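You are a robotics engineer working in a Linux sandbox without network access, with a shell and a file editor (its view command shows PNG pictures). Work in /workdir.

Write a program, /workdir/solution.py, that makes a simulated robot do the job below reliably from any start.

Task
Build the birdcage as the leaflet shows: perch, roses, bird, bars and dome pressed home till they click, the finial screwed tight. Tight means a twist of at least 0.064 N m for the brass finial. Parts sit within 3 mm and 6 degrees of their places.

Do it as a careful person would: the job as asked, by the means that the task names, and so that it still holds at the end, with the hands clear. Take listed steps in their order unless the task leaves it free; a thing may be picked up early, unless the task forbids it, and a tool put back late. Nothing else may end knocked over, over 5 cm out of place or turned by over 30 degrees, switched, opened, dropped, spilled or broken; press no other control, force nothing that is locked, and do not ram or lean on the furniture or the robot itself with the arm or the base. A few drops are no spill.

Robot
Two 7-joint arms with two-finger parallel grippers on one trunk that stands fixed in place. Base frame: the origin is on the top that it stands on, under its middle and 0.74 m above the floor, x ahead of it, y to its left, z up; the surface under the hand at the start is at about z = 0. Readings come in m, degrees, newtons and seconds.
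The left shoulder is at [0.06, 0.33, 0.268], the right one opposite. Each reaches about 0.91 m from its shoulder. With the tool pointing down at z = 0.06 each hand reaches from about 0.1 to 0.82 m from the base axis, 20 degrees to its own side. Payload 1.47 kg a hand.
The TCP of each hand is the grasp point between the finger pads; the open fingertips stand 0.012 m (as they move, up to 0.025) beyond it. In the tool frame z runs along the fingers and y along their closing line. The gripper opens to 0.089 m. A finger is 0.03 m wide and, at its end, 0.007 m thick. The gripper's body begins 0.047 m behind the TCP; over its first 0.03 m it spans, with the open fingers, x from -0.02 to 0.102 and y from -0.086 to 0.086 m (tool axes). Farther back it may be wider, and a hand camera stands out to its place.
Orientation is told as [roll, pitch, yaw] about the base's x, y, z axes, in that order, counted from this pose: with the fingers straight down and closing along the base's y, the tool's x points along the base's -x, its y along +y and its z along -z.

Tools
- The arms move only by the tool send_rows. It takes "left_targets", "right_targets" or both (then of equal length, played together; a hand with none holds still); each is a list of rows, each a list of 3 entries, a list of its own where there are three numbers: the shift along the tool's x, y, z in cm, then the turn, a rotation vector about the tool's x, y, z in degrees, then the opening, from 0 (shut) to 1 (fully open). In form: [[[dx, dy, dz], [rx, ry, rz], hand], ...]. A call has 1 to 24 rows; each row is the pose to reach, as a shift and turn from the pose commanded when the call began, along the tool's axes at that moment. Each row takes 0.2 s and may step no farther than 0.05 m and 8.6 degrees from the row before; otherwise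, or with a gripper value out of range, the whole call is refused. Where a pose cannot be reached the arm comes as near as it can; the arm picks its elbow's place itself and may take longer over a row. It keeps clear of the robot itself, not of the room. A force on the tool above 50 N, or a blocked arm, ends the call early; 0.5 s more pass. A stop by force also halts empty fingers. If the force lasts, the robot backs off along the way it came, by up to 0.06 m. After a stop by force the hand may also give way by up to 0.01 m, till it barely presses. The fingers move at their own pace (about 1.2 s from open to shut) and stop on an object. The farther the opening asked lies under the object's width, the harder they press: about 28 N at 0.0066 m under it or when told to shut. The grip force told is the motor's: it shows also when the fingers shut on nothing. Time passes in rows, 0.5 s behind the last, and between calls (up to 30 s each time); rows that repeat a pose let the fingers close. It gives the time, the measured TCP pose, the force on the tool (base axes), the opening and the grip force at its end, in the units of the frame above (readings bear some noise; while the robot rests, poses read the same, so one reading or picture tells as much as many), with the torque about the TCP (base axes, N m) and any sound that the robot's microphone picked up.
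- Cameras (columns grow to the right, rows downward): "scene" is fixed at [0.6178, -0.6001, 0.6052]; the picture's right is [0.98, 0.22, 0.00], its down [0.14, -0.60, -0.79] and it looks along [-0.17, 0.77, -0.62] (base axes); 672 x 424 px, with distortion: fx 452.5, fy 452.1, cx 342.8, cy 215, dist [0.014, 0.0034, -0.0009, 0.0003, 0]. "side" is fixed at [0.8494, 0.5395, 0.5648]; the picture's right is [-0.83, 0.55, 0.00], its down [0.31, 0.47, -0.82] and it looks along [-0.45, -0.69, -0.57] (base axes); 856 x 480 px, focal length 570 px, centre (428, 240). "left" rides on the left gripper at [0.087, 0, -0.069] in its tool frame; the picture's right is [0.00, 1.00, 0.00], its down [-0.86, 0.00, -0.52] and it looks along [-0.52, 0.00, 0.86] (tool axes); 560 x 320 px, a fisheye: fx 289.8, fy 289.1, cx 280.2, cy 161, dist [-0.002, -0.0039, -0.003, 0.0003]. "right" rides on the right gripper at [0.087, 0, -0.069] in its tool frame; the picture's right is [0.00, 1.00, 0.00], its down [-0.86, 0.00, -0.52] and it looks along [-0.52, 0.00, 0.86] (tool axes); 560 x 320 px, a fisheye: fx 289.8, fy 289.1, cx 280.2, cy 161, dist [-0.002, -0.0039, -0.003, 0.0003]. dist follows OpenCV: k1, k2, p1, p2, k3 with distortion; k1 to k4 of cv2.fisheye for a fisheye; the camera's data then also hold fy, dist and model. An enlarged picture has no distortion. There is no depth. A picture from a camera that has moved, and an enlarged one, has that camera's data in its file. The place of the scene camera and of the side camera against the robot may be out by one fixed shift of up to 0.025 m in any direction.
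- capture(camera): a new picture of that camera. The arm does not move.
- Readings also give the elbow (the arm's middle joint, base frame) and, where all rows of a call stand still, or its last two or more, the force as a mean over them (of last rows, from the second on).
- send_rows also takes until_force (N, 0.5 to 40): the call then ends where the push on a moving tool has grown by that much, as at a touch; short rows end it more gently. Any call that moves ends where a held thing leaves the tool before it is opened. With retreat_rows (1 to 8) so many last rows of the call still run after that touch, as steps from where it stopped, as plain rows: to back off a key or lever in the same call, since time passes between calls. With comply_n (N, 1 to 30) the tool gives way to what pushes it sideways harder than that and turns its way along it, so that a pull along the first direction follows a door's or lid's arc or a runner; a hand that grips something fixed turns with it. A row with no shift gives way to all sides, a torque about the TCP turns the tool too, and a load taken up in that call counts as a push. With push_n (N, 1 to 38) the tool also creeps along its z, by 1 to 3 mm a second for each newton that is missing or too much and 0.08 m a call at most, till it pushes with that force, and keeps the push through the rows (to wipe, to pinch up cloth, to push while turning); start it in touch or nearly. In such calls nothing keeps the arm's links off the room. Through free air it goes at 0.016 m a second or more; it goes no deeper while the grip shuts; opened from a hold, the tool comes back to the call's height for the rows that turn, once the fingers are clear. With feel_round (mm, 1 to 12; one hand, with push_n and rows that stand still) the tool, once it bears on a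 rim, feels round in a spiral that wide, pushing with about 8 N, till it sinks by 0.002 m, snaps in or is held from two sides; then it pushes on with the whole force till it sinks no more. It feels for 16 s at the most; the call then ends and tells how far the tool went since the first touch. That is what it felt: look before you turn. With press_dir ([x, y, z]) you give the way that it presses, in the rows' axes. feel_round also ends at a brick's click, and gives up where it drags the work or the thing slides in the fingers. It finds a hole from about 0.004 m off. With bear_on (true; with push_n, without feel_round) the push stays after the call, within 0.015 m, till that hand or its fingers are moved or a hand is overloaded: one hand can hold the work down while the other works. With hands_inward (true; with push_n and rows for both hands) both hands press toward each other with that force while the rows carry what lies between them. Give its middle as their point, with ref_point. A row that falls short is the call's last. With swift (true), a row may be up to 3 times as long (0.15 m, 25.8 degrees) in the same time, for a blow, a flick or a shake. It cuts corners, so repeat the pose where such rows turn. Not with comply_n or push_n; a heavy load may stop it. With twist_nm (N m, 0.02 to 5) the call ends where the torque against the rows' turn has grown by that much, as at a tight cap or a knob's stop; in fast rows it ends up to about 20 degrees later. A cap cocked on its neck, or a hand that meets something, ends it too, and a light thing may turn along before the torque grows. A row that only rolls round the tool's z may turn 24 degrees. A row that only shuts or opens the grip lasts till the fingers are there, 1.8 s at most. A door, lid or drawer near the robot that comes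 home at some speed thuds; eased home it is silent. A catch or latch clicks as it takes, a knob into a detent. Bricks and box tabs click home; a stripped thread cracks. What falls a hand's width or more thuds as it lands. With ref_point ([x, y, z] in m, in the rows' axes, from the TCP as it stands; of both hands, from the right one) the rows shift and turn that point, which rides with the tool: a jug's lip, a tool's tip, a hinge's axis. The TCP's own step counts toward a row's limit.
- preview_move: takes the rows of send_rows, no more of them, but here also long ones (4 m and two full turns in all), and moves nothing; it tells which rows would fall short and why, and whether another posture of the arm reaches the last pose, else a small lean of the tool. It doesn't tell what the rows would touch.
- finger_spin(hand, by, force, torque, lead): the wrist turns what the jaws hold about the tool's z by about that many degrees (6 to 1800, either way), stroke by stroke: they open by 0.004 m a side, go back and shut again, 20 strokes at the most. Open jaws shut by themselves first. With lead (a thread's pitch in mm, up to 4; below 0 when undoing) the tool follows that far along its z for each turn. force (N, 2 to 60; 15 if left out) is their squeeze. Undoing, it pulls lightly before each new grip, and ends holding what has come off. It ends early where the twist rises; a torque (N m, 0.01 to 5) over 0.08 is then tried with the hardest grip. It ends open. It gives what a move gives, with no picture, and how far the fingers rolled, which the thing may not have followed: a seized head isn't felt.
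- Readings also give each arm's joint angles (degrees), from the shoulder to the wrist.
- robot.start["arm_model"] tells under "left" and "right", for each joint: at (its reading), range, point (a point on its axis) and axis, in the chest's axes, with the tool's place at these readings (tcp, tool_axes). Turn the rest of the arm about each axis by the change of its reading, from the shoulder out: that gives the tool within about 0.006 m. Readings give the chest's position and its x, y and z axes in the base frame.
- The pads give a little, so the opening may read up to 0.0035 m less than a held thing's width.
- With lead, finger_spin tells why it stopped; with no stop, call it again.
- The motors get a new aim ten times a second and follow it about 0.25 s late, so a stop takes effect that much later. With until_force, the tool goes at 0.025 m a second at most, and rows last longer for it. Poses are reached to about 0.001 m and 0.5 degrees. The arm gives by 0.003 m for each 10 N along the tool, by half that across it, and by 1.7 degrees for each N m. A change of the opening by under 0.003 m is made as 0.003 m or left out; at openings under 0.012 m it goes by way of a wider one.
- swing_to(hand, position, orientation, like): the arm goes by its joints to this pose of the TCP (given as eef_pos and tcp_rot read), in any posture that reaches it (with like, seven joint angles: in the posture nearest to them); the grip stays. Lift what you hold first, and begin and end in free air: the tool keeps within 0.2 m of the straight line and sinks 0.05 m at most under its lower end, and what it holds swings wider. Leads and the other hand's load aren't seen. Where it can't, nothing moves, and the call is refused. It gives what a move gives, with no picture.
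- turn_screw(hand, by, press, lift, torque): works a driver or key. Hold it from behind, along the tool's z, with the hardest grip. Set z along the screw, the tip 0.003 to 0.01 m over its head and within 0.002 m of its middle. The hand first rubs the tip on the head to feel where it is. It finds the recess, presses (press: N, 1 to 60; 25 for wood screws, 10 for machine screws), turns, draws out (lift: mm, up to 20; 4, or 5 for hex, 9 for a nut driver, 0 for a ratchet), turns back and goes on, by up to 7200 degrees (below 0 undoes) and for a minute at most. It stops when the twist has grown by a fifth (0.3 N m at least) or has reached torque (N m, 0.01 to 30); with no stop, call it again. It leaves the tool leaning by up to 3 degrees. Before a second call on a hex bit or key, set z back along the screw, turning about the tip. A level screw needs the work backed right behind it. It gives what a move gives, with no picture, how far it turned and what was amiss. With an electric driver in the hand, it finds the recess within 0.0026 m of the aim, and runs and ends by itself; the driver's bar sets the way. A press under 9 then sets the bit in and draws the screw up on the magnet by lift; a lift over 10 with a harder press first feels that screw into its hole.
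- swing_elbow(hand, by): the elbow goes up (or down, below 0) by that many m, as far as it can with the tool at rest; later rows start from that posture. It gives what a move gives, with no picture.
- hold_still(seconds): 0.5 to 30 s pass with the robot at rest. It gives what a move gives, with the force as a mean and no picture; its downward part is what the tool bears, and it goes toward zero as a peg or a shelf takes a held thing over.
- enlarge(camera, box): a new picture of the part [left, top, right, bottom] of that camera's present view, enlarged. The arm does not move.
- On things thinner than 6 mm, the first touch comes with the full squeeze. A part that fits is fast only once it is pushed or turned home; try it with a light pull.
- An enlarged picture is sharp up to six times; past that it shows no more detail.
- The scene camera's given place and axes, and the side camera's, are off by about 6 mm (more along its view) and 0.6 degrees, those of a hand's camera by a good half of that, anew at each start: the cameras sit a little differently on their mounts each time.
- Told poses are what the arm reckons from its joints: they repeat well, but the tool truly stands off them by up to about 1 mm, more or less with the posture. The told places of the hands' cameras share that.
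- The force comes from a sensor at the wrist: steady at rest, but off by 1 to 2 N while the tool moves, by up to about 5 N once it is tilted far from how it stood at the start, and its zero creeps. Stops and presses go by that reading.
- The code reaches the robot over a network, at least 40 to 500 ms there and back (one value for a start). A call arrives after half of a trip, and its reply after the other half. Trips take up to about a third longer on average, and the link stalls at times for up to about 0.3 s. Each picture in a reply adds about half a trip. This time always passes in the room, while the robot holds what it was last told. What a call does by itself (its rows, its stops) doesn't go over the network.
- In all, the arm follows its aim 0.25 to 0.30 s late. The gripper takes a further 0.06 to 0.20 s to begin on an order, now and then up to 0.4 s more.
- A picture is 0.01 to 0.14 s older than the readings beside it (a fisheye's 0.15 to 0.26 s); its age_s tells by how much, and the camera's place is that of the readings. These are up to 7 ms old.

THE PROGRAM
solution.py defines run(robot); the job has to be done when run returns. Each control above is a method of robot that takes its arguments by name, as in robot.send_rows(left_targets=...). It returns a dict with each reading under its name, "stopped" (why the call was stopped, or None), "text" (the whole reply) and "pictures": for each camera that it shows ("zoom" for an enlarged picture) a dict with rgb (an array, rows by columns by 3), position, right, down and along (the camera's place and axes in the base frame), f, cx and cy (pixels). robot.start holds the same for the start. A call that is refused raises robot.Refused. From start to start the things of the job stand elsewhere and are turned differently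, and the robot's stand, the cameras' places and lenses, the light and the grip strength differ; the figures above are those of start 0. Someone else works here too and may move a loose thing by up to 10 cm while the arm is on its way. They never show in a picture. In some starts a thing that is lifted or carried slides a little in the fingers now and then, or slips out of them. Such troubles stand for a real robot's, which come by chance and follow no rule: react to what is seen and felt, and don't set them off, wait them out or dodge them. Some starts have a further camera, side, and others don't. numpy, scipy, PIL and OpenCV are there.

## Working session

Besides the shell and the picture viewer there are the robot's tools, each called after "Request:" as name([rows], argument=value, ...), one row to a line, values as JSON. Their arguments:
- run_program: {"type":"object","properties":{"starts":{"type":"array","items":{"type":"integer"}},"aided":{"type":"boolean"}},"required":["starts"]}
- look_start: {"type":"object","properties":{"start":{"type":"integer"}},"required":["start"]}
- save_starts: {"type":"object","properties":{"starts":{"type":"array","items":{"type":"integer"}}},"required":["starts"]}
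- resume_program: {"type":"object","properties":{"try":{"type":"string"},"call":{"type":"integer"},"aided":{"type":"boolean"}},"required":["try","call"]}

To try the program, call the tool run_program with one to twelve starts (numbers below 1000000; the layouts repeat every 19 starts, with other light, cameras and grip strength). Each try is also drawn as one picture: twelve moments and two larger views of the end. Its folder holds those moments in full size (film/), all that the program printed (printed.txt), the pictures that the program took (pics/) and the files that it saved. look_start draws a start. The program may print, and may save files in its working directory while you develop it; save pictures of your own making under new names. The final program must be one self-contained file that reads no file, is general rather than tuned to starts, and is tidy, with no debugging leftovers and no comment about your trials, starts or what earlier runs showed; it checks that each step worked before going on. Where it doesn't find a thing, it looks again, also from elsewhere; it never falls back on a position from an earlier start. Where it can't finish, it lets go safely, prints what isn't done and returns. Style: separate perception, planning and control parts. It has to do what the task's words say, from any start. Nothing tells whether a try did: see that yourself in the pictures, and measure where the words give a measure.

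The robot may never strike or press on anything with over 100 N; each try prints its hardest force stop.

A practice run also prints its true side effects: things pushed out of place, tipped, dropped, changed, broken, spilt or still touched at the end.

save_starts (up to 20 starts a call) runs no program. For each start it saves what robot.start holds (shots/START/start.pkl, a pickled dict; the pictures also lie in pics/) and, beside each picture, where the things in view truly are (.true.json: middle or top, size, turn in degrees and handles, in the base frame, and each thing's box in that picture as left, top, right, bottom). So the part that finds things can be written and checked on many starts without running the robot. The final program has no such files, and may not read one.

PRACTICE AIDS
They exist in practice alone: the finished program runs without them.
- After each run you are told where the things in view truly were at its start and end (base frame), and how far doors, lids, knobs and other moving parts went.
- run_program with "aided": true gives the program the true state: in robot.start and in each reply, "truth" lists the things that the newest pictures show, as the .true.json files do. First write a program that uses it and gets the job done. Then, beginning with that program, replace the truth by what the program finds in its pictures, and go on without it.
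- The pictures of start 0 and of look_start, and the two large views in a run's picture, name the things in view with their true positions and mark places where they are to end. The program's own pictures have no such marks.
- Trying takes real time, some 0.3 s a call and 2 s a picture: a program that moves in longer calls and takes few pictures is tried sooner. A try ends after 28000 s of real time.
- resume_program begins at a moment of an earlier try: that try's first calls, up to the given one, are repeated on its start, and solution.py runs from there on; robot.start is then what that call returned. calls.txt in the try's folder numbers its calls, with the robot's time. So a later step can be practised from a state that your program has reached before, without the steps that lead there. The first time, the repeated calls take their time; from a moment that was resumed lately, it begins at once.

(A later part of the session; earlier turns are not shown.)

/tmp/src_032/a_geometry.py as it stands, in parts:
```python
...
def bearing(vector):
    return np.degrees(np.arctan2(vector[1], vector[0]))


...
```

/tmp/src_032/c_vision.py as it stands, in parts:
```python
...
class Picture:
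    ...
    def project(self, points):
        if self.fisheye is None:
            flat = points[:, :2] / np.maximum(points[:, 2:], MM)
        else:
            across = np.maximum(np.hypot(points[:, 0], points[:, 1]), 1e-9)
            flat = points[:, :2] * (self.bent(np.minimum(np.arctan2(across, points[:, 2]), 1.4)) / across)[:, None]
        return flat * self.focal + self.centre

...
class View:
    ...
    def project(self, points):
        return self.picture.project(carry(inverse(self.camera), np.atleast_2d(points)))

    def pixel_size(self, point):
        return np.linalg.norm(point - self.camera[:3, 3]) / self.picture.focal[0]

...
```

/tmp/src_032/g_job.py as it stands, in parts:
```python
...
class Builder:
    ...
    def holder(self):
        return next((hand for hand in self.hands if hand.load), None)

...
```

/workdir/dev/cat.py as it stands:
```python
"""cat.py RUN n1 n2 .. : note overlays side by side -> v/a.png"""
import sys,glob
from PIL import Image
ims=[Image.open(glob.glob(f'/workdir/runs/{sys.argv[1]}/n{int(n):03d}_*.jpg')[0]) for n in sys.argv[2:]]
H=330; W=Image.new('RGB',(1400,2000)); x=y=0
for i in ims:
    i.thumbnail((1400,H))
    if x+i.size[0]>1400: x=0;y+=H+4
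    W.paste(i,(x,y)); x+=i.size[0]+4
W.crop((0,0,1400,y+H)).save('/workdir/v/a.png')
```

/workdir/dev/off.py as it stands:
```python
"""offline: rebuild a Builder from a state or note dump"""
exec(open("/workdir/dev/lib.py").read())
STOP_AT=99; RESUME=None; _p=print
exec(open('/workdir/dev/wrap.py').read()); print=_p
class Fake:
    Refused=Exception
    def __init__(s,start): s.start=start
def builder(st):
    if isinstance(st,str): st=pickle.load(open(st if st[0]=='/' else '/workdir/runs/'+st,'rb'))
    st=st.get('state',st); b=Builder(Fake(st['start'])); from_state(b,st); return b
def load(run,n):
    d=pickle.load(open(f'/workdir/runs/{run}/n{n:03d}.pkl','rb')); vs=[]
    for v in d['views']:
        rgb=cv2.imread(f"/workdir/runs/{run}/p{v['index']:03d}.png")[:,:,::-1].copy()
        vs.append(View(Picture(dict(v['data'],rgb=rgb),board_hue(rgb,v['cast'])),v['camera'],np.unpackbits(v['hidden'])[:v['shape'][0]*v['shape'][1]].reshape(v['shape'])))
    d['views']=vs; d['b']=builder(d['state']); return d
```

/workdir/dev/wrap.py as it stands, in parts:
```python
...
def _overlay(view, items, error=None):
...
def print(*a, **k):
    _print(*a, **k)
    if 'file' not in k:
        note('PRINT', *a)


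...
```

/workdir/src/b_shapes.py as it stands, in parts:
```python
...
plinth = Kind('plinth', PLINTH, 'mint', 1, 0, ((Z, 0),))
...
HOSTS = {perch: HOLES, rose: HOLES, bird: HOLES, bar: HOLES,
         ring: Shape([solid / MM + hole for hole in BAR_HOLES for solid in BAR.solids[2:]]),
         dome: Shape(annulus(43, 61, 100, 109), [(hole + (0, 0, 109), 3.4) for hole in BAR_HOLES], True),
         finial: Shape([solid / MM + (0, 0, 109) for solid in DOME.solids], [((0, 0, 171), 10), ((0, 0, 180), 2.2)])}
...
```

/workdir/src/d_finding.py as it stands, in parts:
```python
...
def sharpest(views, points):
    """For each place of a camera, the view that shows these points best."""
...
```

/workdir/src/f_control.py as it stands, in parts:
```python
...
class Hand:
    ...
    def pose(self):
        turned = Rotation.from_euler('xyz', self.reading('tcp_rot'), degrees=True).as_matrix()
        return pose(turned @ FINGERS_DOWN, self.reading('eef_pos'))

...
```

```bash
cd /workdir; W=150 ./L 035_start115 1063 1083 | awk '{$2="";$3="";print}' | cut -c1-130;  W=150 ./L 035_start115 1083 1250 | grep 'peck\|pressed\|gauge\|sight'| awk '{$2="";$3="";print}' | cut -c1-130; echo; for r in 032_start99 032_start101 032_start104; do n=$(grep 'gauge dome' runs/$r/log.txt | tail -1| awk '{print $1}');  W=150 ./L $r $n $((n+45)) | grep -v 'step\|ready' | awk '{$2="";$3="";print}' | awk '/ press /{if(++k%3)next}{print}' | cut -c1-110; done; grep 'sight' runs/035_start118/log.txt | tail -8 | cut -c1-120; python3 dev/cat.py 035_start115 80 84 83; cp v/a.png v/b.png;  python3 dev/cat.py 035_start118 92
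```

```text
1063   press [ 0.9 -0.6 21. ] [-0.2 0.2 -0.3 -0.0999 0.0042 0.0002]
1064   press [ 0.7 -0.2 22.5] [-0.2 0.2 -0.4 -0.1998 0.0084 0.0003]
1065   press [ 0.3 0.7 24. ] [-0.3 0. -0.4 0.0832 -0.4039 0.0002]
1066   press [ 0. 0.9 24.1] [-0.2 -0.1 -0.5 0.1915 -0.2082 -0. ]
1067   press [ 0.6 -0.8 25. ] [-0.3 0.2 -0.5 0.0915 -0.204 0. ]
1068   press [ 1.1 -2.3 22.1] [-0.1 0.4 -3. -0.4 0.12 0. ]
1069   press [ 2.2 -1.5 21.9] [-0.5 0.1 -4.6 0.1 0.1 -0. ]
1070   press [ 0. -1.1 23.7] [-0.2 0.1 -4.6 0.01 0.2 -0. ]
1071   press [-0.1 -0.5 26.5] [-0.3 0.2 -4.7 -0.2 -0.09 -0.1 ]
1072   press [-0.4 -0.7 26.5] [-0.3 0.2 -4.7 -0.2 -0.09 -0.1 ]
1073   press [-0.4 0.3 28.1] [-0.3 0. -4.8 -0. -0.1 -0.1]
1074   press [-1.1 0.9 29.9] [-0.2 -0.1 -4.8 0.1 -0.1 -0. ]
1075   press [-0.4 -0.9 30.9] [-0.3 0.2 -4.8 -0.01 -0.3 -0.1 ]
1076   pressed False [-0.28 0.8 -3.69]
1077   PRINT The dome did not go home.
1083   step 13
1131   gauge dome 0.724912 [ 0.9959 0.0852 -0.0397 -0.1917 0.9165 0.0046] [0. 0. 0. 0. 0. 0.] [088]
1138   sight 0.79677624 [ 0.6391 0.4461 -0.1512 0.0318 -0.0167 -0.1771] [089]
1140   peck [0. 0. 0.] 6.005 [ 0. -0.2 1. ] [0.5308 0.3106 0.996 ]
1164   pressed False [ 0.11 -0.04 -1.1 ]
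1219   gauge dome 0.75823754 [-0.27 -0.41 1.58 0.29 -0.2 0.11] [0. 0. 0. 0. 0. 0.] [093]
1226   sight 0.8229471 [ 0.76 2.45 -0.08 0.02 -0.01 -3.01] [094]
1228   peck [0. 0. 0.] 6.392 [-0.2 -0.2 0. ] [ 0.3319 -0.4273 0.608 ]

807   gauge dome 0.6948486 [ 0.2572 -0.0172 0.7391 -0.0425 -0.0514 -0.0549] [0. 0. 0. 0. 0. 0.] [066]
814   sight 0.9043251 [-1.22 1.6 0.81 -0.03 0.01 0.31] [067]
816   peck [0. 0. 0.] 4.709 [0. 0. 2.7] [0.43 0.03 2.29]
819   press [0.7 0.3 7.3] [-0.4 0.1 -0.3 -0.0996 -0.1004 0.1001]
822   press [ 0.1 -1.3 11. ] [-0.2 0.3 -0.4 -0.2 -0.0007 -0. ]
825   press [ 0.1 0. 16. ] [-0.3 0.1 -0.5 -0.1996 -0.1009 0.1002]
828   press [-0.3 -0.1 20.1] [-0.3 0.1 -0.7 0.001 -0.3 -0. ]
831   press [ 0.5 -0.4 22.4] [-0.1 0.1 -0.8 0. 0. 0. ]
832   send_rows None ['heard: snap']
833   pressed True [-0.1147 -0.1918 0.4906]
839   inspect finial True 0.6124 [0.3487 0.3167 0.0247] [ 0.0016 -0. 1. ] [068]
839   pick left 1 True [0.3488 0.3167 0.0401] [-0.0016 0. -1. ] 0.036
843   inspect finial True 0.6124 [0.349 0.317 0.0245] [0.0029 0.0006 1. ] [069]
847   grasp 0 0.0239 28.2 [ 0. -0.2 0.5]
789   gauge dome 0.6724575 [-0.0178 -0.0442 0.5467 0.1773 0.0736 -0.0991] [0. 0. 0. 0. 0. 0.] [062]
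796   sight 0.86494166 [ 0.92 0.53 0.74 -0. 0.02 1.91] [063]
798   peck [0. 0. 0.] 4.4 [-1. 0.9 4.2] [ 0.46 -0.62 2.6 ]
801   press [-0.9 0.7 8.3] [-0.5 0.2 -0.3 -0.0663 -0.2136 0.4002]
804   press [-0.4 0.7 10.9] [-0.2 0.3 -0.4 -0.0023 0.1414 -0.0999]
807   press [-0.6 0.5 15.5] [-0.4 0.4 -0.5 -0.0719 0.0695 -0.1 ]
810   press [-1. 0.8 19.6] [-0.2 0.2 -0.6 -0.0722 0.0692 0.4 ]
813   send_rows None ['heard: snap']
813   press [-2.1 0.6 22.8] [-0.5 0.2 -1.6 0.01 -0.42 0. ]
814   pressed True [-0.57 -0.06 1.1 ]
820   inspect finial True 0.6365 [0.4796 0.3151 0.0248] [0.0012 0.0005 1. ] [064]
820   pick left 1 True [0.4796 0.3151 0.0402] [-0.0012 -0.0005 -1. ] 0.036
824   inspect finial True 0.6365 [0.4798 0.3147 0.0246] [0.0014 0.0007 1. ] [065]
828   grasp 0 0.0241 27.8 [-0.2 0. 1. ]
795   gauge dome 0.70489365 [-0.01 0.35 1.29 -0.21 0.37 -0.16] [0. 0. 0. 0. 0. 0.] [062]
802   sight 0.86352164 [-0.04 1.21 0.62 -0.03 0.02 1.24] [063]
804   peck [0. 0. 0.] 4.518 [-0.5 0.3 3.9] [ 1.05 -0.59 2.48]
807   press [-0.1 -0.3 7.1] [-0.2 0.1 -0.2 0.0001 -0.1 -0.1 ]
810   press [ 0.3 0. 11.2] [-0.2 0.1 -0.3 -0.1 -0.0002 0.0002]
813   press [ 0.4 -0.6 15.3] [-0.1 0.2 -0.4 -0.1 -0.0002 0.0002]
816   press [ 0.4 0. 19.8] [-0.2 0.1 -0.5 -0.2 -0.0003 0.0003]
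818   send_rows None ['heard: snap']
819   pressed True [ 0.04 -0.54 1.18]
827   inspect finial True 0.6643 [0.2647 0.3006 0.0137] [-0.0001 -0. 1. ] [064]
827   pick right 1 True [0.2647 0.3006 0.0291] [ 0.0001 0. -1. ] 0.036
831   inspect finial True 0.6643 [0.2646 0.3006 0.0136] [-0.0017 0.0001 1. ] [065]
835   grasp 0 0.0236 27.5 [-0.5 0.1 0.5]
1085 1748.7   322 sight 0.9792351 [-0.54  0.94  0.13  0.03 -0.02 -3.61] [085]
1187 1896.8   334 sight 0.3736354 [ 1.08 -0.66  0.13 -0.04 -0.02 -0.37] [092]
1328 2124.6   369 sight 0.38859951 [ 0.88 -1.75 -0.14  0.02 -0.01 -0.42] [101]
1381 2193.1   375 sight 0.3561349 [ 0.6045 -0.6052 -0.1034 -0.0395  0.1766 -0.4893] [104]
1434 2261.4   381 sight 0.38034773 [ 0.4595 -0.1289  0.2041 -0.0636  0.1111 -0.5014] [107]
1487 2329.8   386 sight 0.3866744 [-0.6768  0.1705  0.2127 -0.0575 -0.0288  0.1449] [110]
1559 2442.6   396 sight 0.3803343 [ 0.08 -0.88  0.05 -0.02 -0.12 -1.4 ] [115]
1612 2512.1   402 sight 0.39886788 [ 0.26 -1.25  0.19 -0.03 -0.06 -0.53] [118]
```

View /workdir/v/b.png

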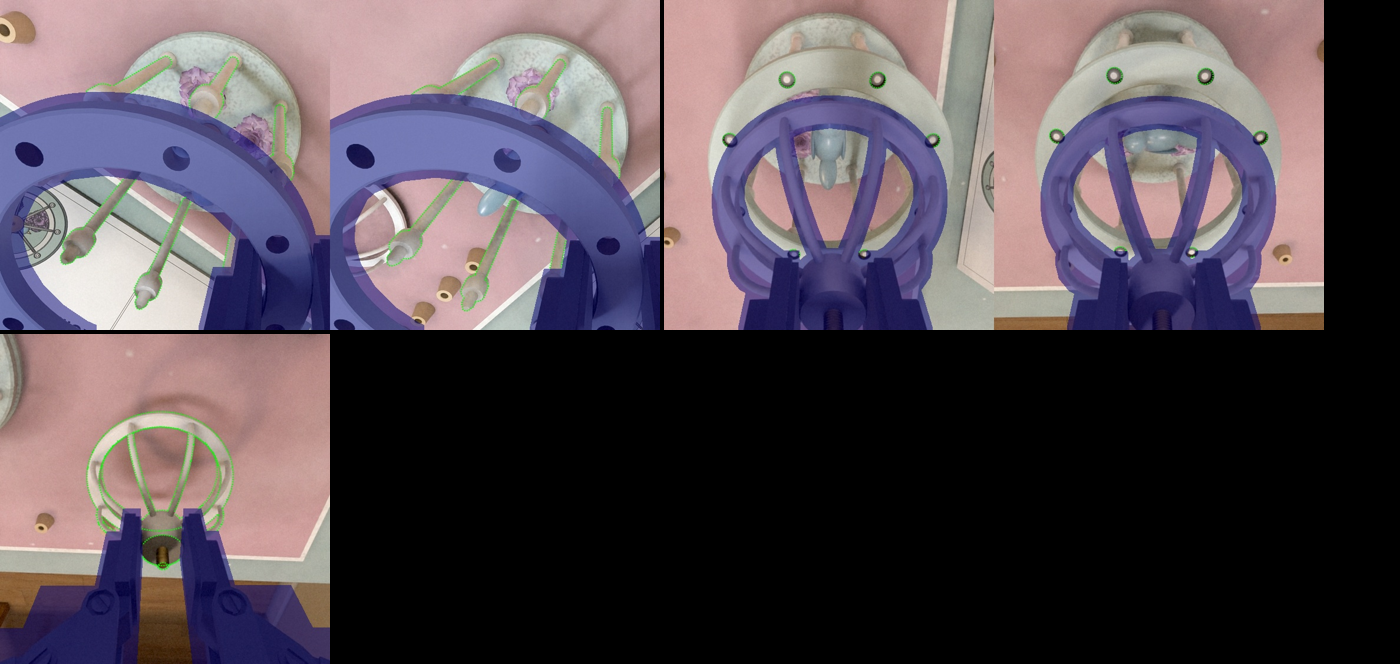

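```bash
cd /workdir; grep 'inspect ring\|gauge ring' runs/035_start115/log.txt | cut -c1-140; python3 - <<'E'
exec(open("/workdir/dev/off.py").read())
ims=[]
for run,n in (('035_start115',74),('035_start115',75),('035_start115',79),('035_start115',73),('035_start115',77),('035_start115',78)):
    d=load(run,n); v=d['views'][-1]; print(n,d['text'][:2],v.picture.rgb.shape)
    ims.append(cv2.resize((255*(v.picture.rgb[:,:,::-1]/255.)**1.0).astype(np.uint8),(466,466),interpolation=cv2.INTER_AREA))
cv2.imwrite('v/a.png',np.vstack([np.hstack([ims[3],ims[0],ims[1]]),np.hstack([ims[4],ims[5],ims[2]])]))
E
```

```text
 939 1428.2   132 inspect ring True 0.4788 [ 0.4764 -0.2045  0.0236] [-0.001  -0.0028  1.    ] [073]
 943 1433.6   133 inspect ring True 0.4788 [ 0.4765 -0.2046  0.0233] [ 0.0014 -0.0029  1.    ] [074]
 951 1444.1   133 gauge ring 0.7215953 [ 0.14  0.64  1.63 -0.09 -0.22  0.41] [0. 0. 0. 0. 0. 0.] [075]
 990 1484.0   139 inspect ring True 0.5055 [ 0.4711 -0.1107  0.0242] [-0.1386 -0.0067  0.9903] [077]
 994 1492.0   140 inspect ring True 0.5055 [ 0.473  -0.1104  0.0237] [-0.1346 -0.0117  0.9908] [078]
1001 1501.5   140 gauge ring 0.7282197 [ 1.33 -0.81  0.18 -0.07 -0.25  0.8 ] [0. 0. 0. 0. 0. 0.] [079]
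74 ('inspect', 'ring') (560, 560, 3)
75 ('gauge', 'ring') (560, 560, 3)
79 ('gauge', 'ring') (560, 560, 3)
73 ('inspect', 'ring') (560, 560, 3)
77 ('inspect', 'ring') (560, 560, 3)
78 ('inspect', 'ring') (560, 560, 3)
```

View /workdir/v/a.png

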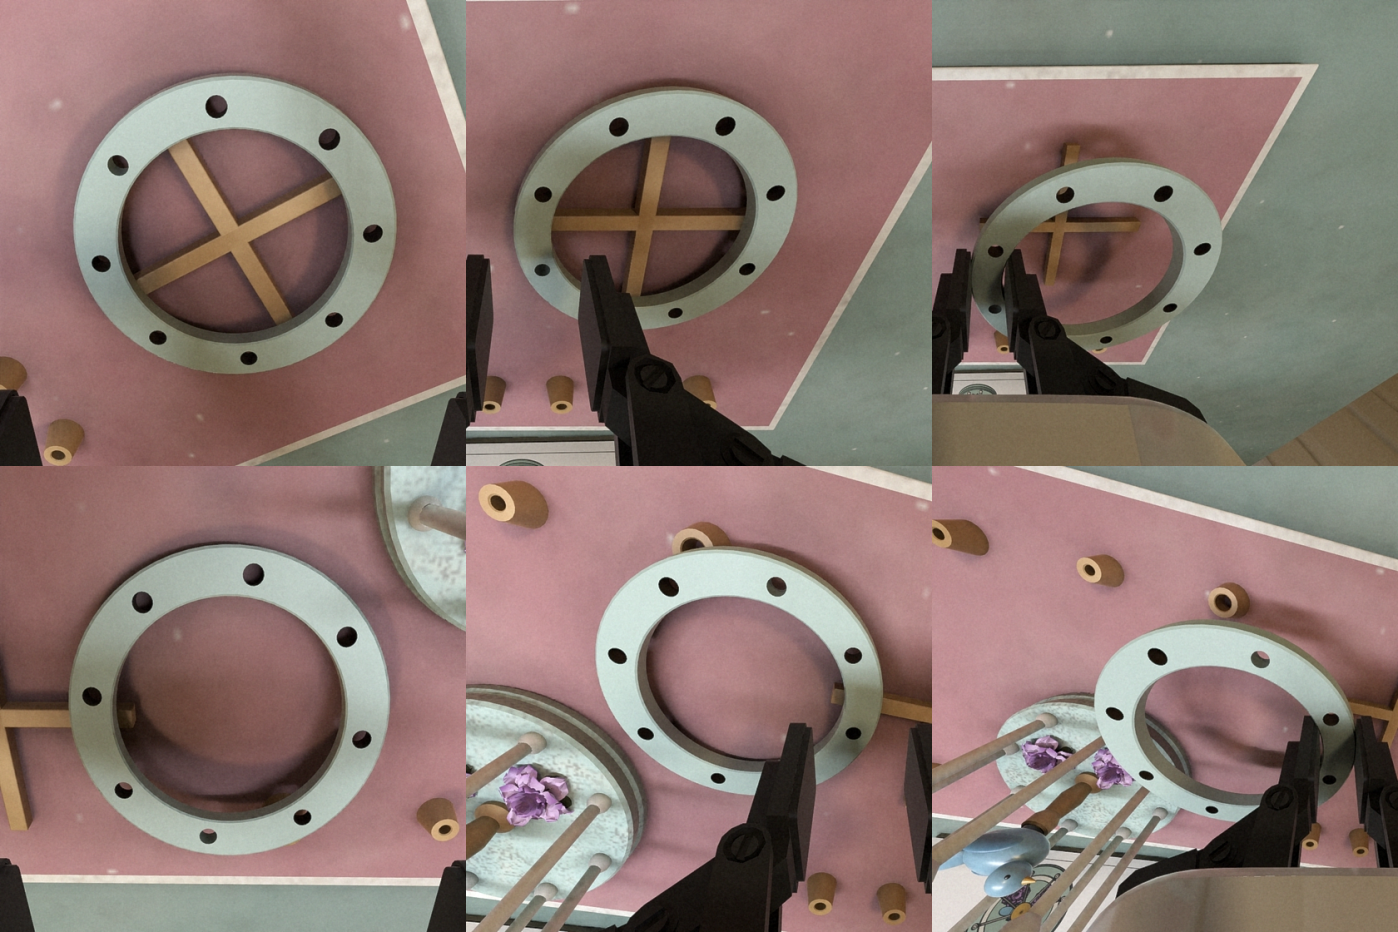

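```bash
cd /workdir; ls runs/035_start122/film | tail -4; python3 - <<'E'
exec(open("/workdir/dev/off.py").read())
import re
ims=[]
for s in (122,131,116,117,120):
    run=f'035_start{s}'
    n=int(re.findall(r'survey \[(\d+)\]',open(f'/workdir/runs/{run}/log.txt').read())[-3]); d=load(run,n)
    p=np.array([0.38,0,0.07]); S=280
    vs=sharpest(d['views'],np.array([p,p+0.06,p-0.06])); vs.sort(key=lambda v:v.pixel_size(p)); col=[]
    for v in vs[:3]:
        c=v.project(p)[0]; h=0.11/v.pixel_size(p); M=np.array([[S/2/h,0,S/2-c[0]*S/2/h],[0,S/2/h,S/2-c[1]*S/2/h]])
        col.append(cv2.warpAffine(v.picture.rgb[:,:,::-1],M,(S,S)))
    col+=[col[0]*0]*(3-len(col)); ims.append(np.vstack(col))
cv2.imwrite('v/a.png',np.hstack(ims))
rows=[]
for n in (74,78):
    d=load('035_start115',n); v=d['views'][-1]; rgb=v.picture.rgb[:,:,::-1]
    rows.append(cv2.resize(rgb[90:260,170:520] if n==74 else rgb[90:260,190:540],None,fx=4,fy=4,interpolation=cv2.INTER_CUBIC))
cv2.imwrite('v/b.png',np.vstack(rows)[::,:])
E
```

```text
08_957s.png
09_1118s.png
10_1378s.png
11_1580s.png
```

View /workdir/v/a.png

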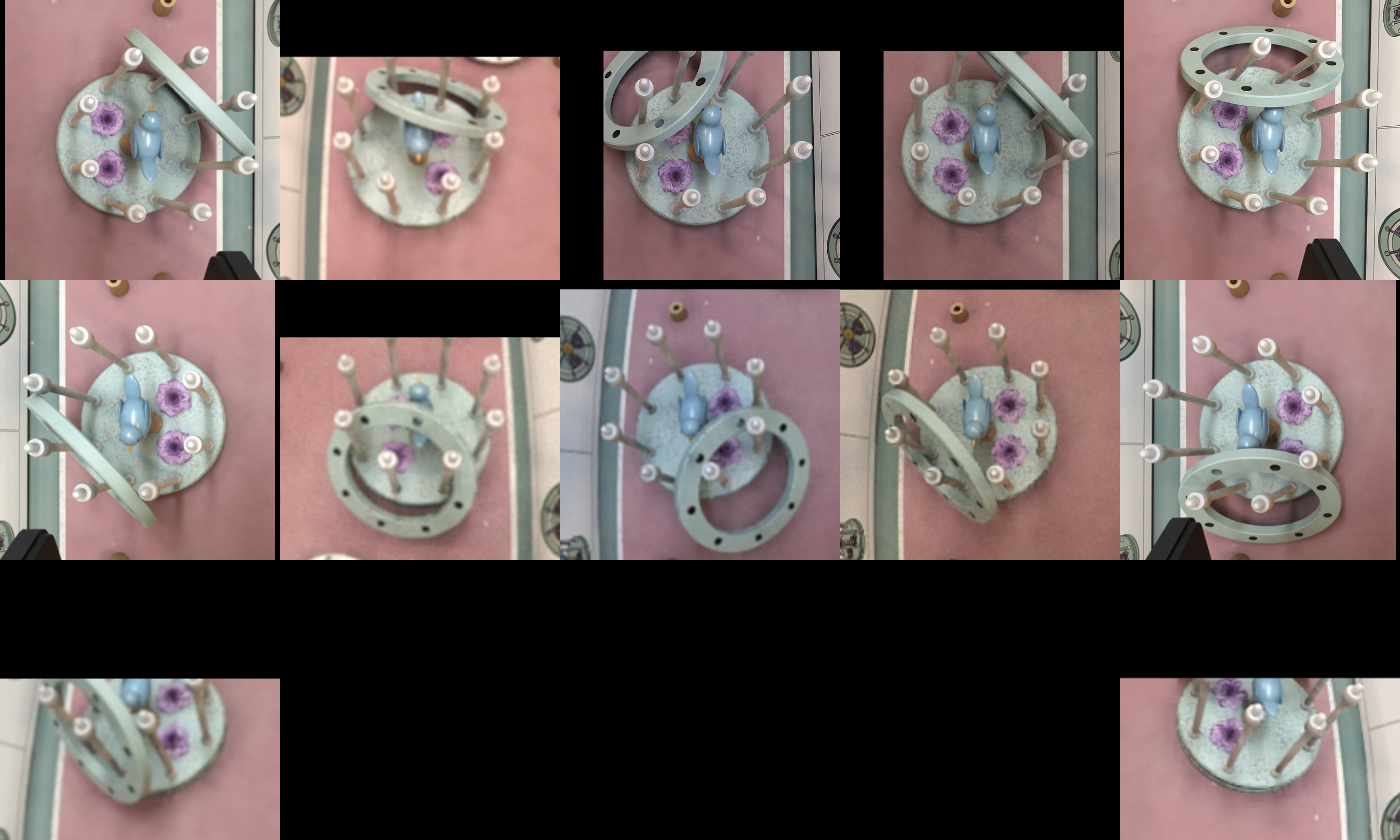

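View /workdir/v/b.png

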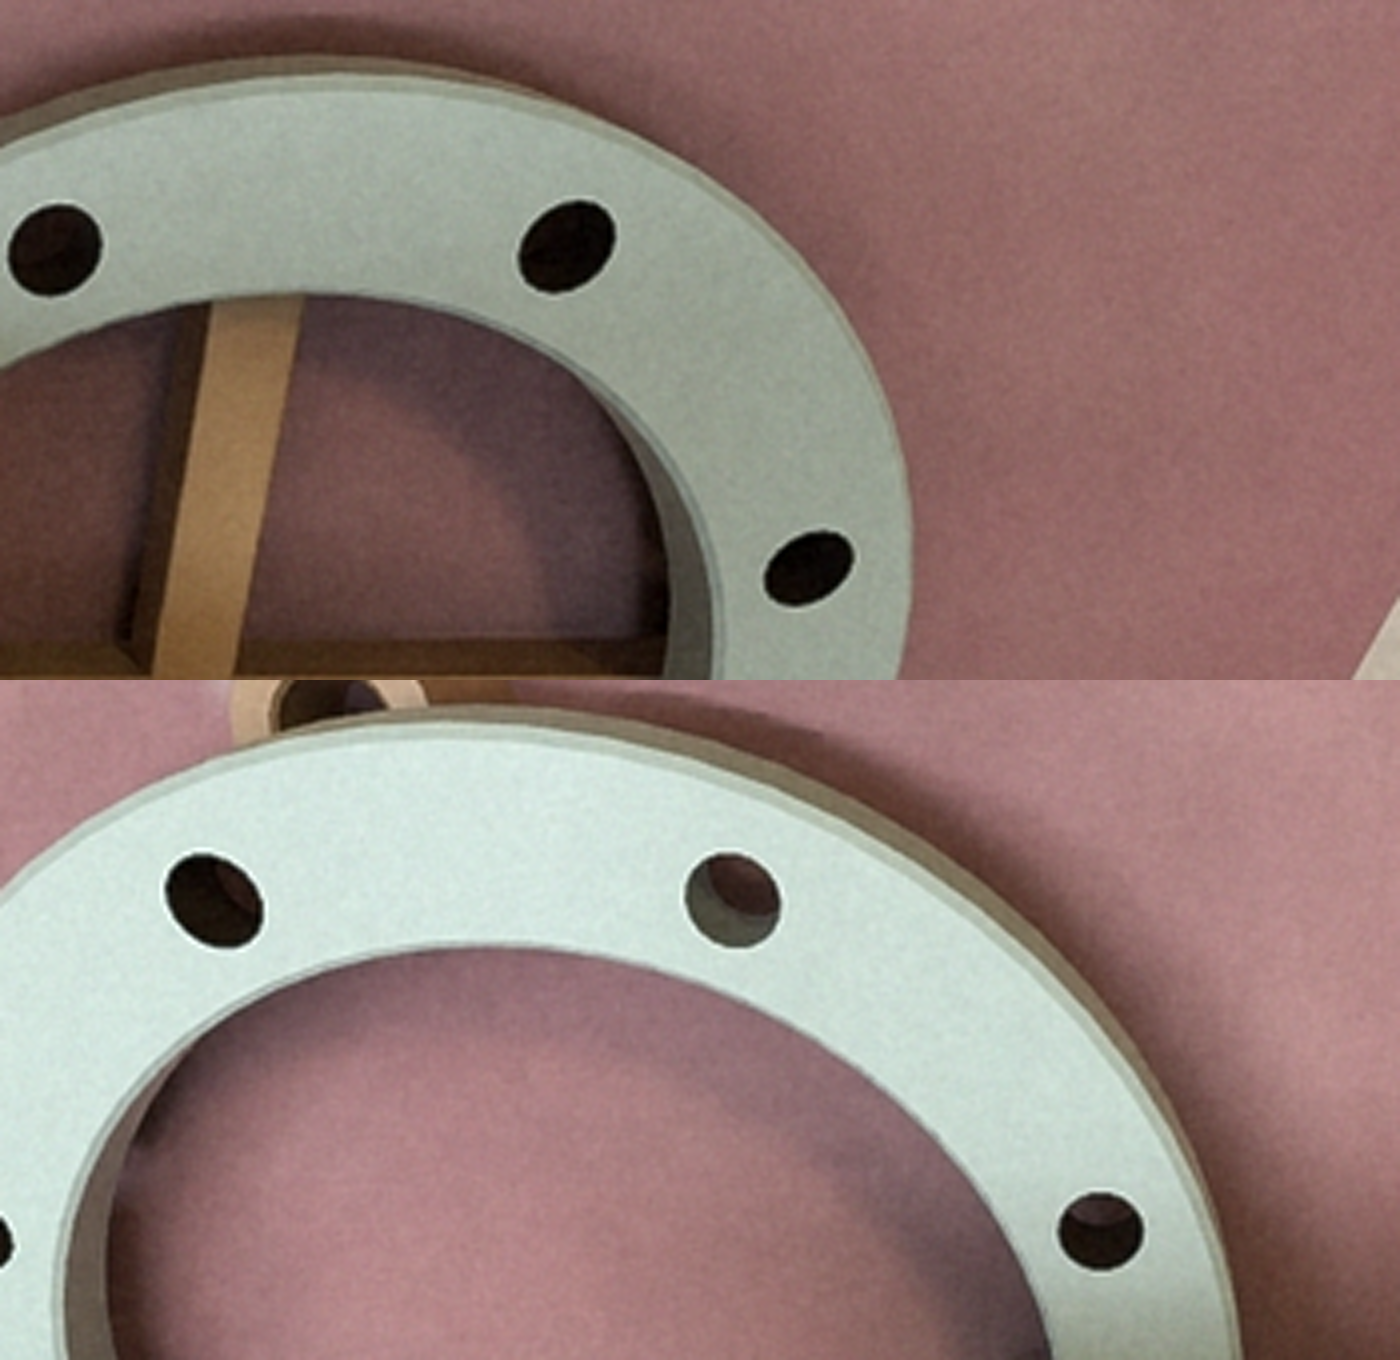

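```bash
cd /workdir; grep -h -B30 'peck' runs/032_*/log.txt runs/035_*/log.txt | awk '/gauge finial/{f=1} f&&/ sight /{printf "%s ",$5; f=0}'; python3 - <<'E'
import cv2,glob
a=cv2.imread(glob.glob('/workdir/runs/035_start118/n092_*')[0]); cv2.imwrite('/workdir/v/a.png',a); print(a.shape)
E
```

```text
0.6119068 0.67240626 0.6790157 0.65657854 0.64187336 0.6490225 0.6510817 0.64154947 0.63062537 0.63531053 (560, 1120, 3)
```

View /workdir/v/a.png

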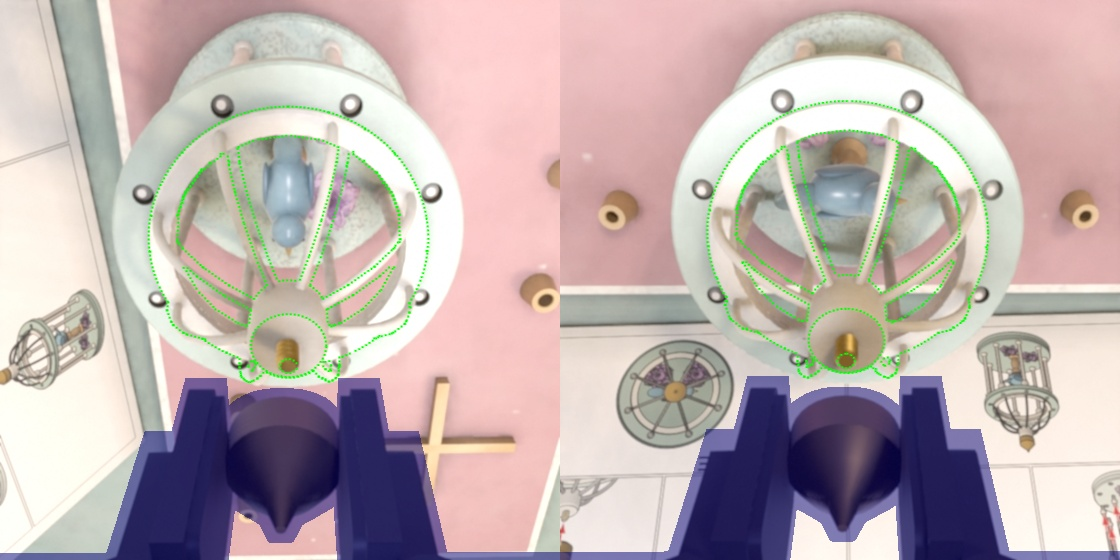

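```bash
cd /workdir; ./B 035_start118 1020 1125 | cut -c1-130; python3 dev/cat.py 035_start118 82 83 84
```

```text
1021 grasp 0 0.0212 27.7 [0.5 0.1 0.1]
1024 gauge dome 0.7143224 [ 0.1881 -0.1267 0.2675 0.0202 0.1423 0.1104] [0. 0. 0. 0. 0. 0.] [080]
1029 DROP dome [ 0.3786 -0.0004 0.2 ] [-0.0035 -0. -1. ]
1063 survey [081]
1068 inspect dome True 0.5353 [0.378 0.0003 0.1739] [-0.0043 -0.0009 1. ] [082]
1068 pick left 0 True [0.3778 0.0003 0.2178] [ 0.0043 0.0009 -1. ] 0.034
1072 inspect dome True 0.5353 [ 0.3791 -0.0002 0.1718] [-0.0015 -0. 1. ] [083]
1076 grasp 0 0.0221 27.7 [0.3 0.3 0.3]
1079 gauge dome 0.6501498 [ 0.0165 -0.0264 0.826 -0.2667 0.228 0.0612] [0. 0. 0. 0. 0. 0.] [084]
1085 sight 0.9792351 [-0.54 0.94 0.13 0.03 -0.02 -3.61] [085]
1087 peck [0. 0. 0.] 3.487 [0.2 0.2 5.6] [ 0.33 -0.54 3.51]
1108 inspect finial True 0.6009 [0.3493 0.3177 0.0246] [ 0.0063 -0. 1. ] [086]
1108 pick left 1 True [0.3494 0.3177 0.04 ] [-0.0063 0. -1. ] 0.036
1112 inspect finial True 0.6009 [0.3494 0.3174 0.0246] [0.0056 0.0001 1. ] [087]
1116 grasp 0 0.0239 27.7 [0.3 0. 0.7]
1119 DROP finial [0.5101 0.0313 0.1597] [-0.0059 -0.0021 -1. ]
```

View /workdir/v/a.png

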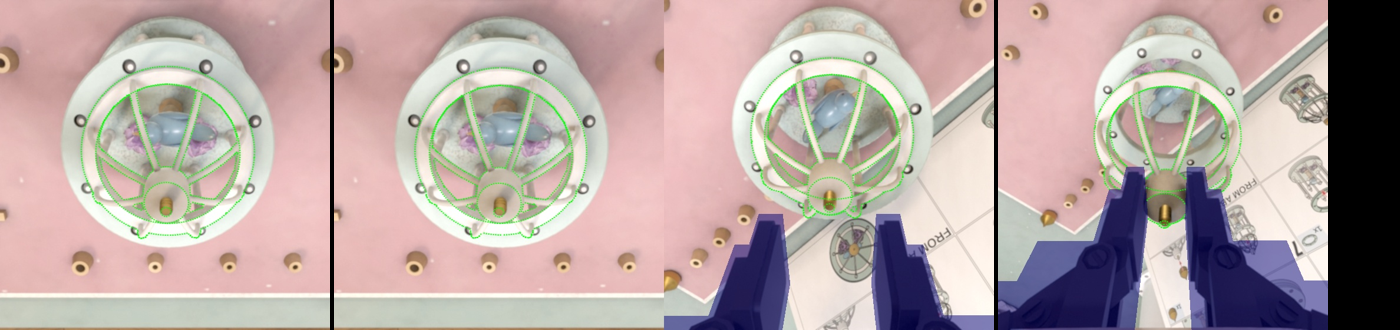

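```bash
cd /workdir; python3 - <<'E'
exec(open("/workdir/dev/off.py").read())
run='035_start118'
def yaw(p): return round((bearing(p[:3,0])+22.5)%45-22.5,1)
for n in (79,80,81,82,83,84,85,86,91,92):
    d=load(run,n); b=d['b']; h=b.holder()
    print(n,d['text'][:2],'plinth',yaw(b.scene.plinth.place),'place',d['place'] is not None and yaw(d['place']),'held',h and yaw(h.pose@h.load.place), h and yaw(h.aim@h.load.place))
for f in ('1085','1103','1104'):
    try:
        b=builder(f'{run}/state_{f}.pkl'); h=b.hands[0]; print(f,yaw(b.scene.plinth.place),yaw(h.pose),yaw(h.aim),h.load and yaw(h.pose@h.load.place))
    except Exception as e: print(e)
d=load(run,85); cv2.imwrite('v/a.png',np.hstack([_overlay(replace(v,hidden=v.hidden*0),[(HOSTS[dome],d['place'])]) for v in d['views']]))
E
W=170 ./L 035_start118 1085 1104 | cut -c1-120
```

```text
79 ('inspect', 'dome') plinth 0.5 place 0.1 held None None
80 ('gauge', 'dome') plinth 0.5 place 0.0 held 0.1 0.2
81 ('survey',) plinth 3.5 place False held None None
82 ('inspect', 'dome') plinth 3.5 place 0.8 held None None
83 ('inspect', 'dome') plinth 3.5 place 0.5 held None None
84 ('gauge', 'dome') plinth 3.5 place 0.1 held 0.6 0.5
85 ('sight', np.float32(0.9792351)) plinth 3.5 place -0.1 held 3.6 3.5
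86 ('inspect', 'finial') plinth -0.1 place -0.2 held None None
91 ('gauge', 'finial') plinth -0.1 place -0.1 held 11.9 12.3
92 ('sight', np.float32(0.3736354)) plinth -0.1 place -0.5 held 0.3 0.0
1085 -0.1 3.7 3.5 3.6
[Errno 2] No such file or directory: '/workdir/runs/035_start118/state_1103.pkl'
1104 -0.1 0.1 0.0 None
1085 1748.7 322 sight 0.9792351 [-0.54 0.94 0.13 0.03 -0.02 -3.61] [085]
1085 1748.7 322 ready
1087 1753.4 322 peck [0. 0. 0.] 3.487 [0.2 0.2 5.6] [ 0.33 -0.54 3.51]
1088 1754.5 322 press [0. 0.4 7.2] [ 0. -0.1 0. 0. 0. 0. ]
1089 1755.6 322 press [ 0.2 -0.7 8.2] [ 0. 0.3 0. -0.1998 -0.1004 -0.0012]
1090 1756.7 322 press [0.6 0. 9.6] [-0.2 0.2 -0.1 -0.0997 -0.2002 -0.0007]
1091 1757.8 322 press [ 0.3 0.7 11.1] [-0.1 -0.1 -0.1 0.0002 -0.1 -0. ]
1092 1758.9 322 press [ 0.3 -0.5 12.1] [-0.2 0.2 -0.1 -0.0997 -0.2002 -0.0007]
1093 1760.0 322 press [ 0.3 -0.4 12.1] [-0.2 0.3 -0.1 -0.0997 -0.2002 -0.0007]
1094 1761.1 322 press [-0.5 0. 15. ] [ 0.2 0.1 -0.2 -0.2 -0.0002 -0.1011]
1095 1762.2 322 press [ 0. -0.3 16.3] [ 0.1 0.3 -0.2 -0.1999 -0.1002 -0.1012]
1096 1763.3 322 press [ 0.4 0.9 18. ] [ 0. 0. -0.3 -0.1998 -0.1004 -0.0012]
1097 1764.4 322 press [ 1.1 -0.8 17.3] [-0.3 0.4 -0.3 -0.2997 -0.2005 -0.0021]
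1098 1765.5 322 press [-0.1 0.1 19.3] [ 0. -0.1 -0.4 0. 0. 0. ]
1099 1766.6 322 press [ 0.2 0.1 20.7] [-0.1 -0.1 -0.4 0. 0. 0. ]
1100 1767.8 322 press [ 0.9 -0.2 21.7] [-0.4 0.1 -0.4 -0.0997 -0.2002 -0.0007]
1101 1768.8 322 send_rows None ['heard: snap'] 
1101 1768.8 322 press [ 1.5 -2.3 21.1] [-0.2 0.4 -1.4 -0.1 -0.2 -0.1]
1102 1771.4 322 pressed True [-0. -0.35 2.11]
1104 1774.4 322 step 14
```

View /workdir/v/a.png

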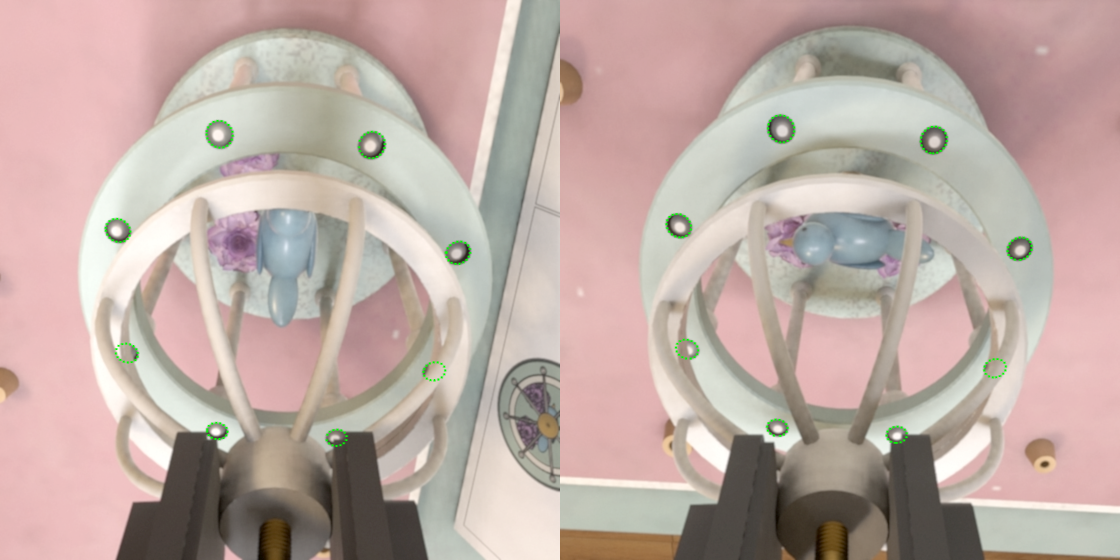

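```bash
cd /workdir; python3 - <<'E'
import glob,re
for f in sorted(glob.glob('runs/0[23]*/log.txt')):
    kind=None; out=[]
    for l in open(f):
        w=l.split()
        if len(w)>4 and w[3]=='gauge': kind=w[4]
        if len(w)>4 and w[3]=='sight' and kind in('ring','dome','finial'):
            v=re.findall(r'-?\d+\.?\d*(?:e-?\d+)?',l.split('[')[1]); out.append(f"{kind[0]} {float(w[4]):.2f} {float(v[5]):+.1f}")
        if len(w)>4 and w[3]=='peck' and kind=='dome': out.append('depth '+l.split(']')[1].split()[0])
        if len(w)>3 and w[3]=='survey' and out: out.append('S')
    if any(o[0]=='f' for o in out): print(f.split('/')[1],' | '.join(out[:9]))
E
```

```text
024_start10 r 0.64 -0.1 | d 0.83 +0.5 | depth 4.946 | S | f 0.63 +0.3
024_start7 r 0.78 +0.3 | d 0.89 +1.0 | depth 4.674 | f 0.64 -0.0
027_start33 r 0.75 +0.2 | d 0.70 +0.4 | depth 4.759 | f 0.64 -0.0
027_start34 r 0.77 +0.5 | d 0.85 +2.0 | depth 5.387 | f 0.63 -0.9
030_start59 r 0.76 -0.4 | d 0.88 +1.1 | depth 4.975 | f 0.66 -0.2
030_start60 r 0.79 +0.7 | d 0.92 +1.4 | depth 4.672 | f 0.63 -0.3
030_start62 r 0.72 +0.0 | r 0.72 -0.1 | S | r 0.71 -0.1 | d 0.81 -0.8 | depth 4.848 | f 0.58 -0.2
030_start77 r 0.75 +0.7 | d 0.76 -0.7 | depth 4.879 | f 0.66 -0.2
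032_start101 r 0.76 -0.9 | d 0.86 +1.9 | depth 4.4 | f 0.61 -0.4
032_start104 r 0.79 -0.1 | d 0.86 +1.2 | depth 4.518 | f 0.67 -0.3
032_start105 r 0.78 -0.1 | S | d 0.78 +1.2 | depth 4.563 | f 0.68 -0.1
032_start107 r 0.77 +0.1 | S | d 0.88 +1.2 | depth 4.943 | f 0.66 +0.1
032_start108 r 0.78 +0.9 | d 0.85 +0.2 | depth 4.939 | f 0.64 +1.0
032_start111 r 0.75 +0.1 | d 0.77 +0.9 | depth 5.239 | f 0.65 -0.1
032_start113 r 0.78 +0.3 | d 0.82 -1.3 | depth 5.476 | f 0.65 +0.3
032_start99 r 0.77 -0.2 | d 0.90 +0.3 | depth 4.709 | f 0.64 -0.3
035_start118 r 0.79 -0.1 | S | d 0.98 -3.6 | depth 3.487 | S | f 0.37 -0.4 | S | S | f 0.39 -0.4
035_start119 r 0.76 -0.5 | S | r 0.78 -0.1 | S | S | d 0.83 -1.1 | depth 5.377 | S | f 0.63 +0.1
035_start125 r 0.78 +0.3 | S | d 0.83 -1.2 | depth 5.092 | S | f 0.64 +0.3
```

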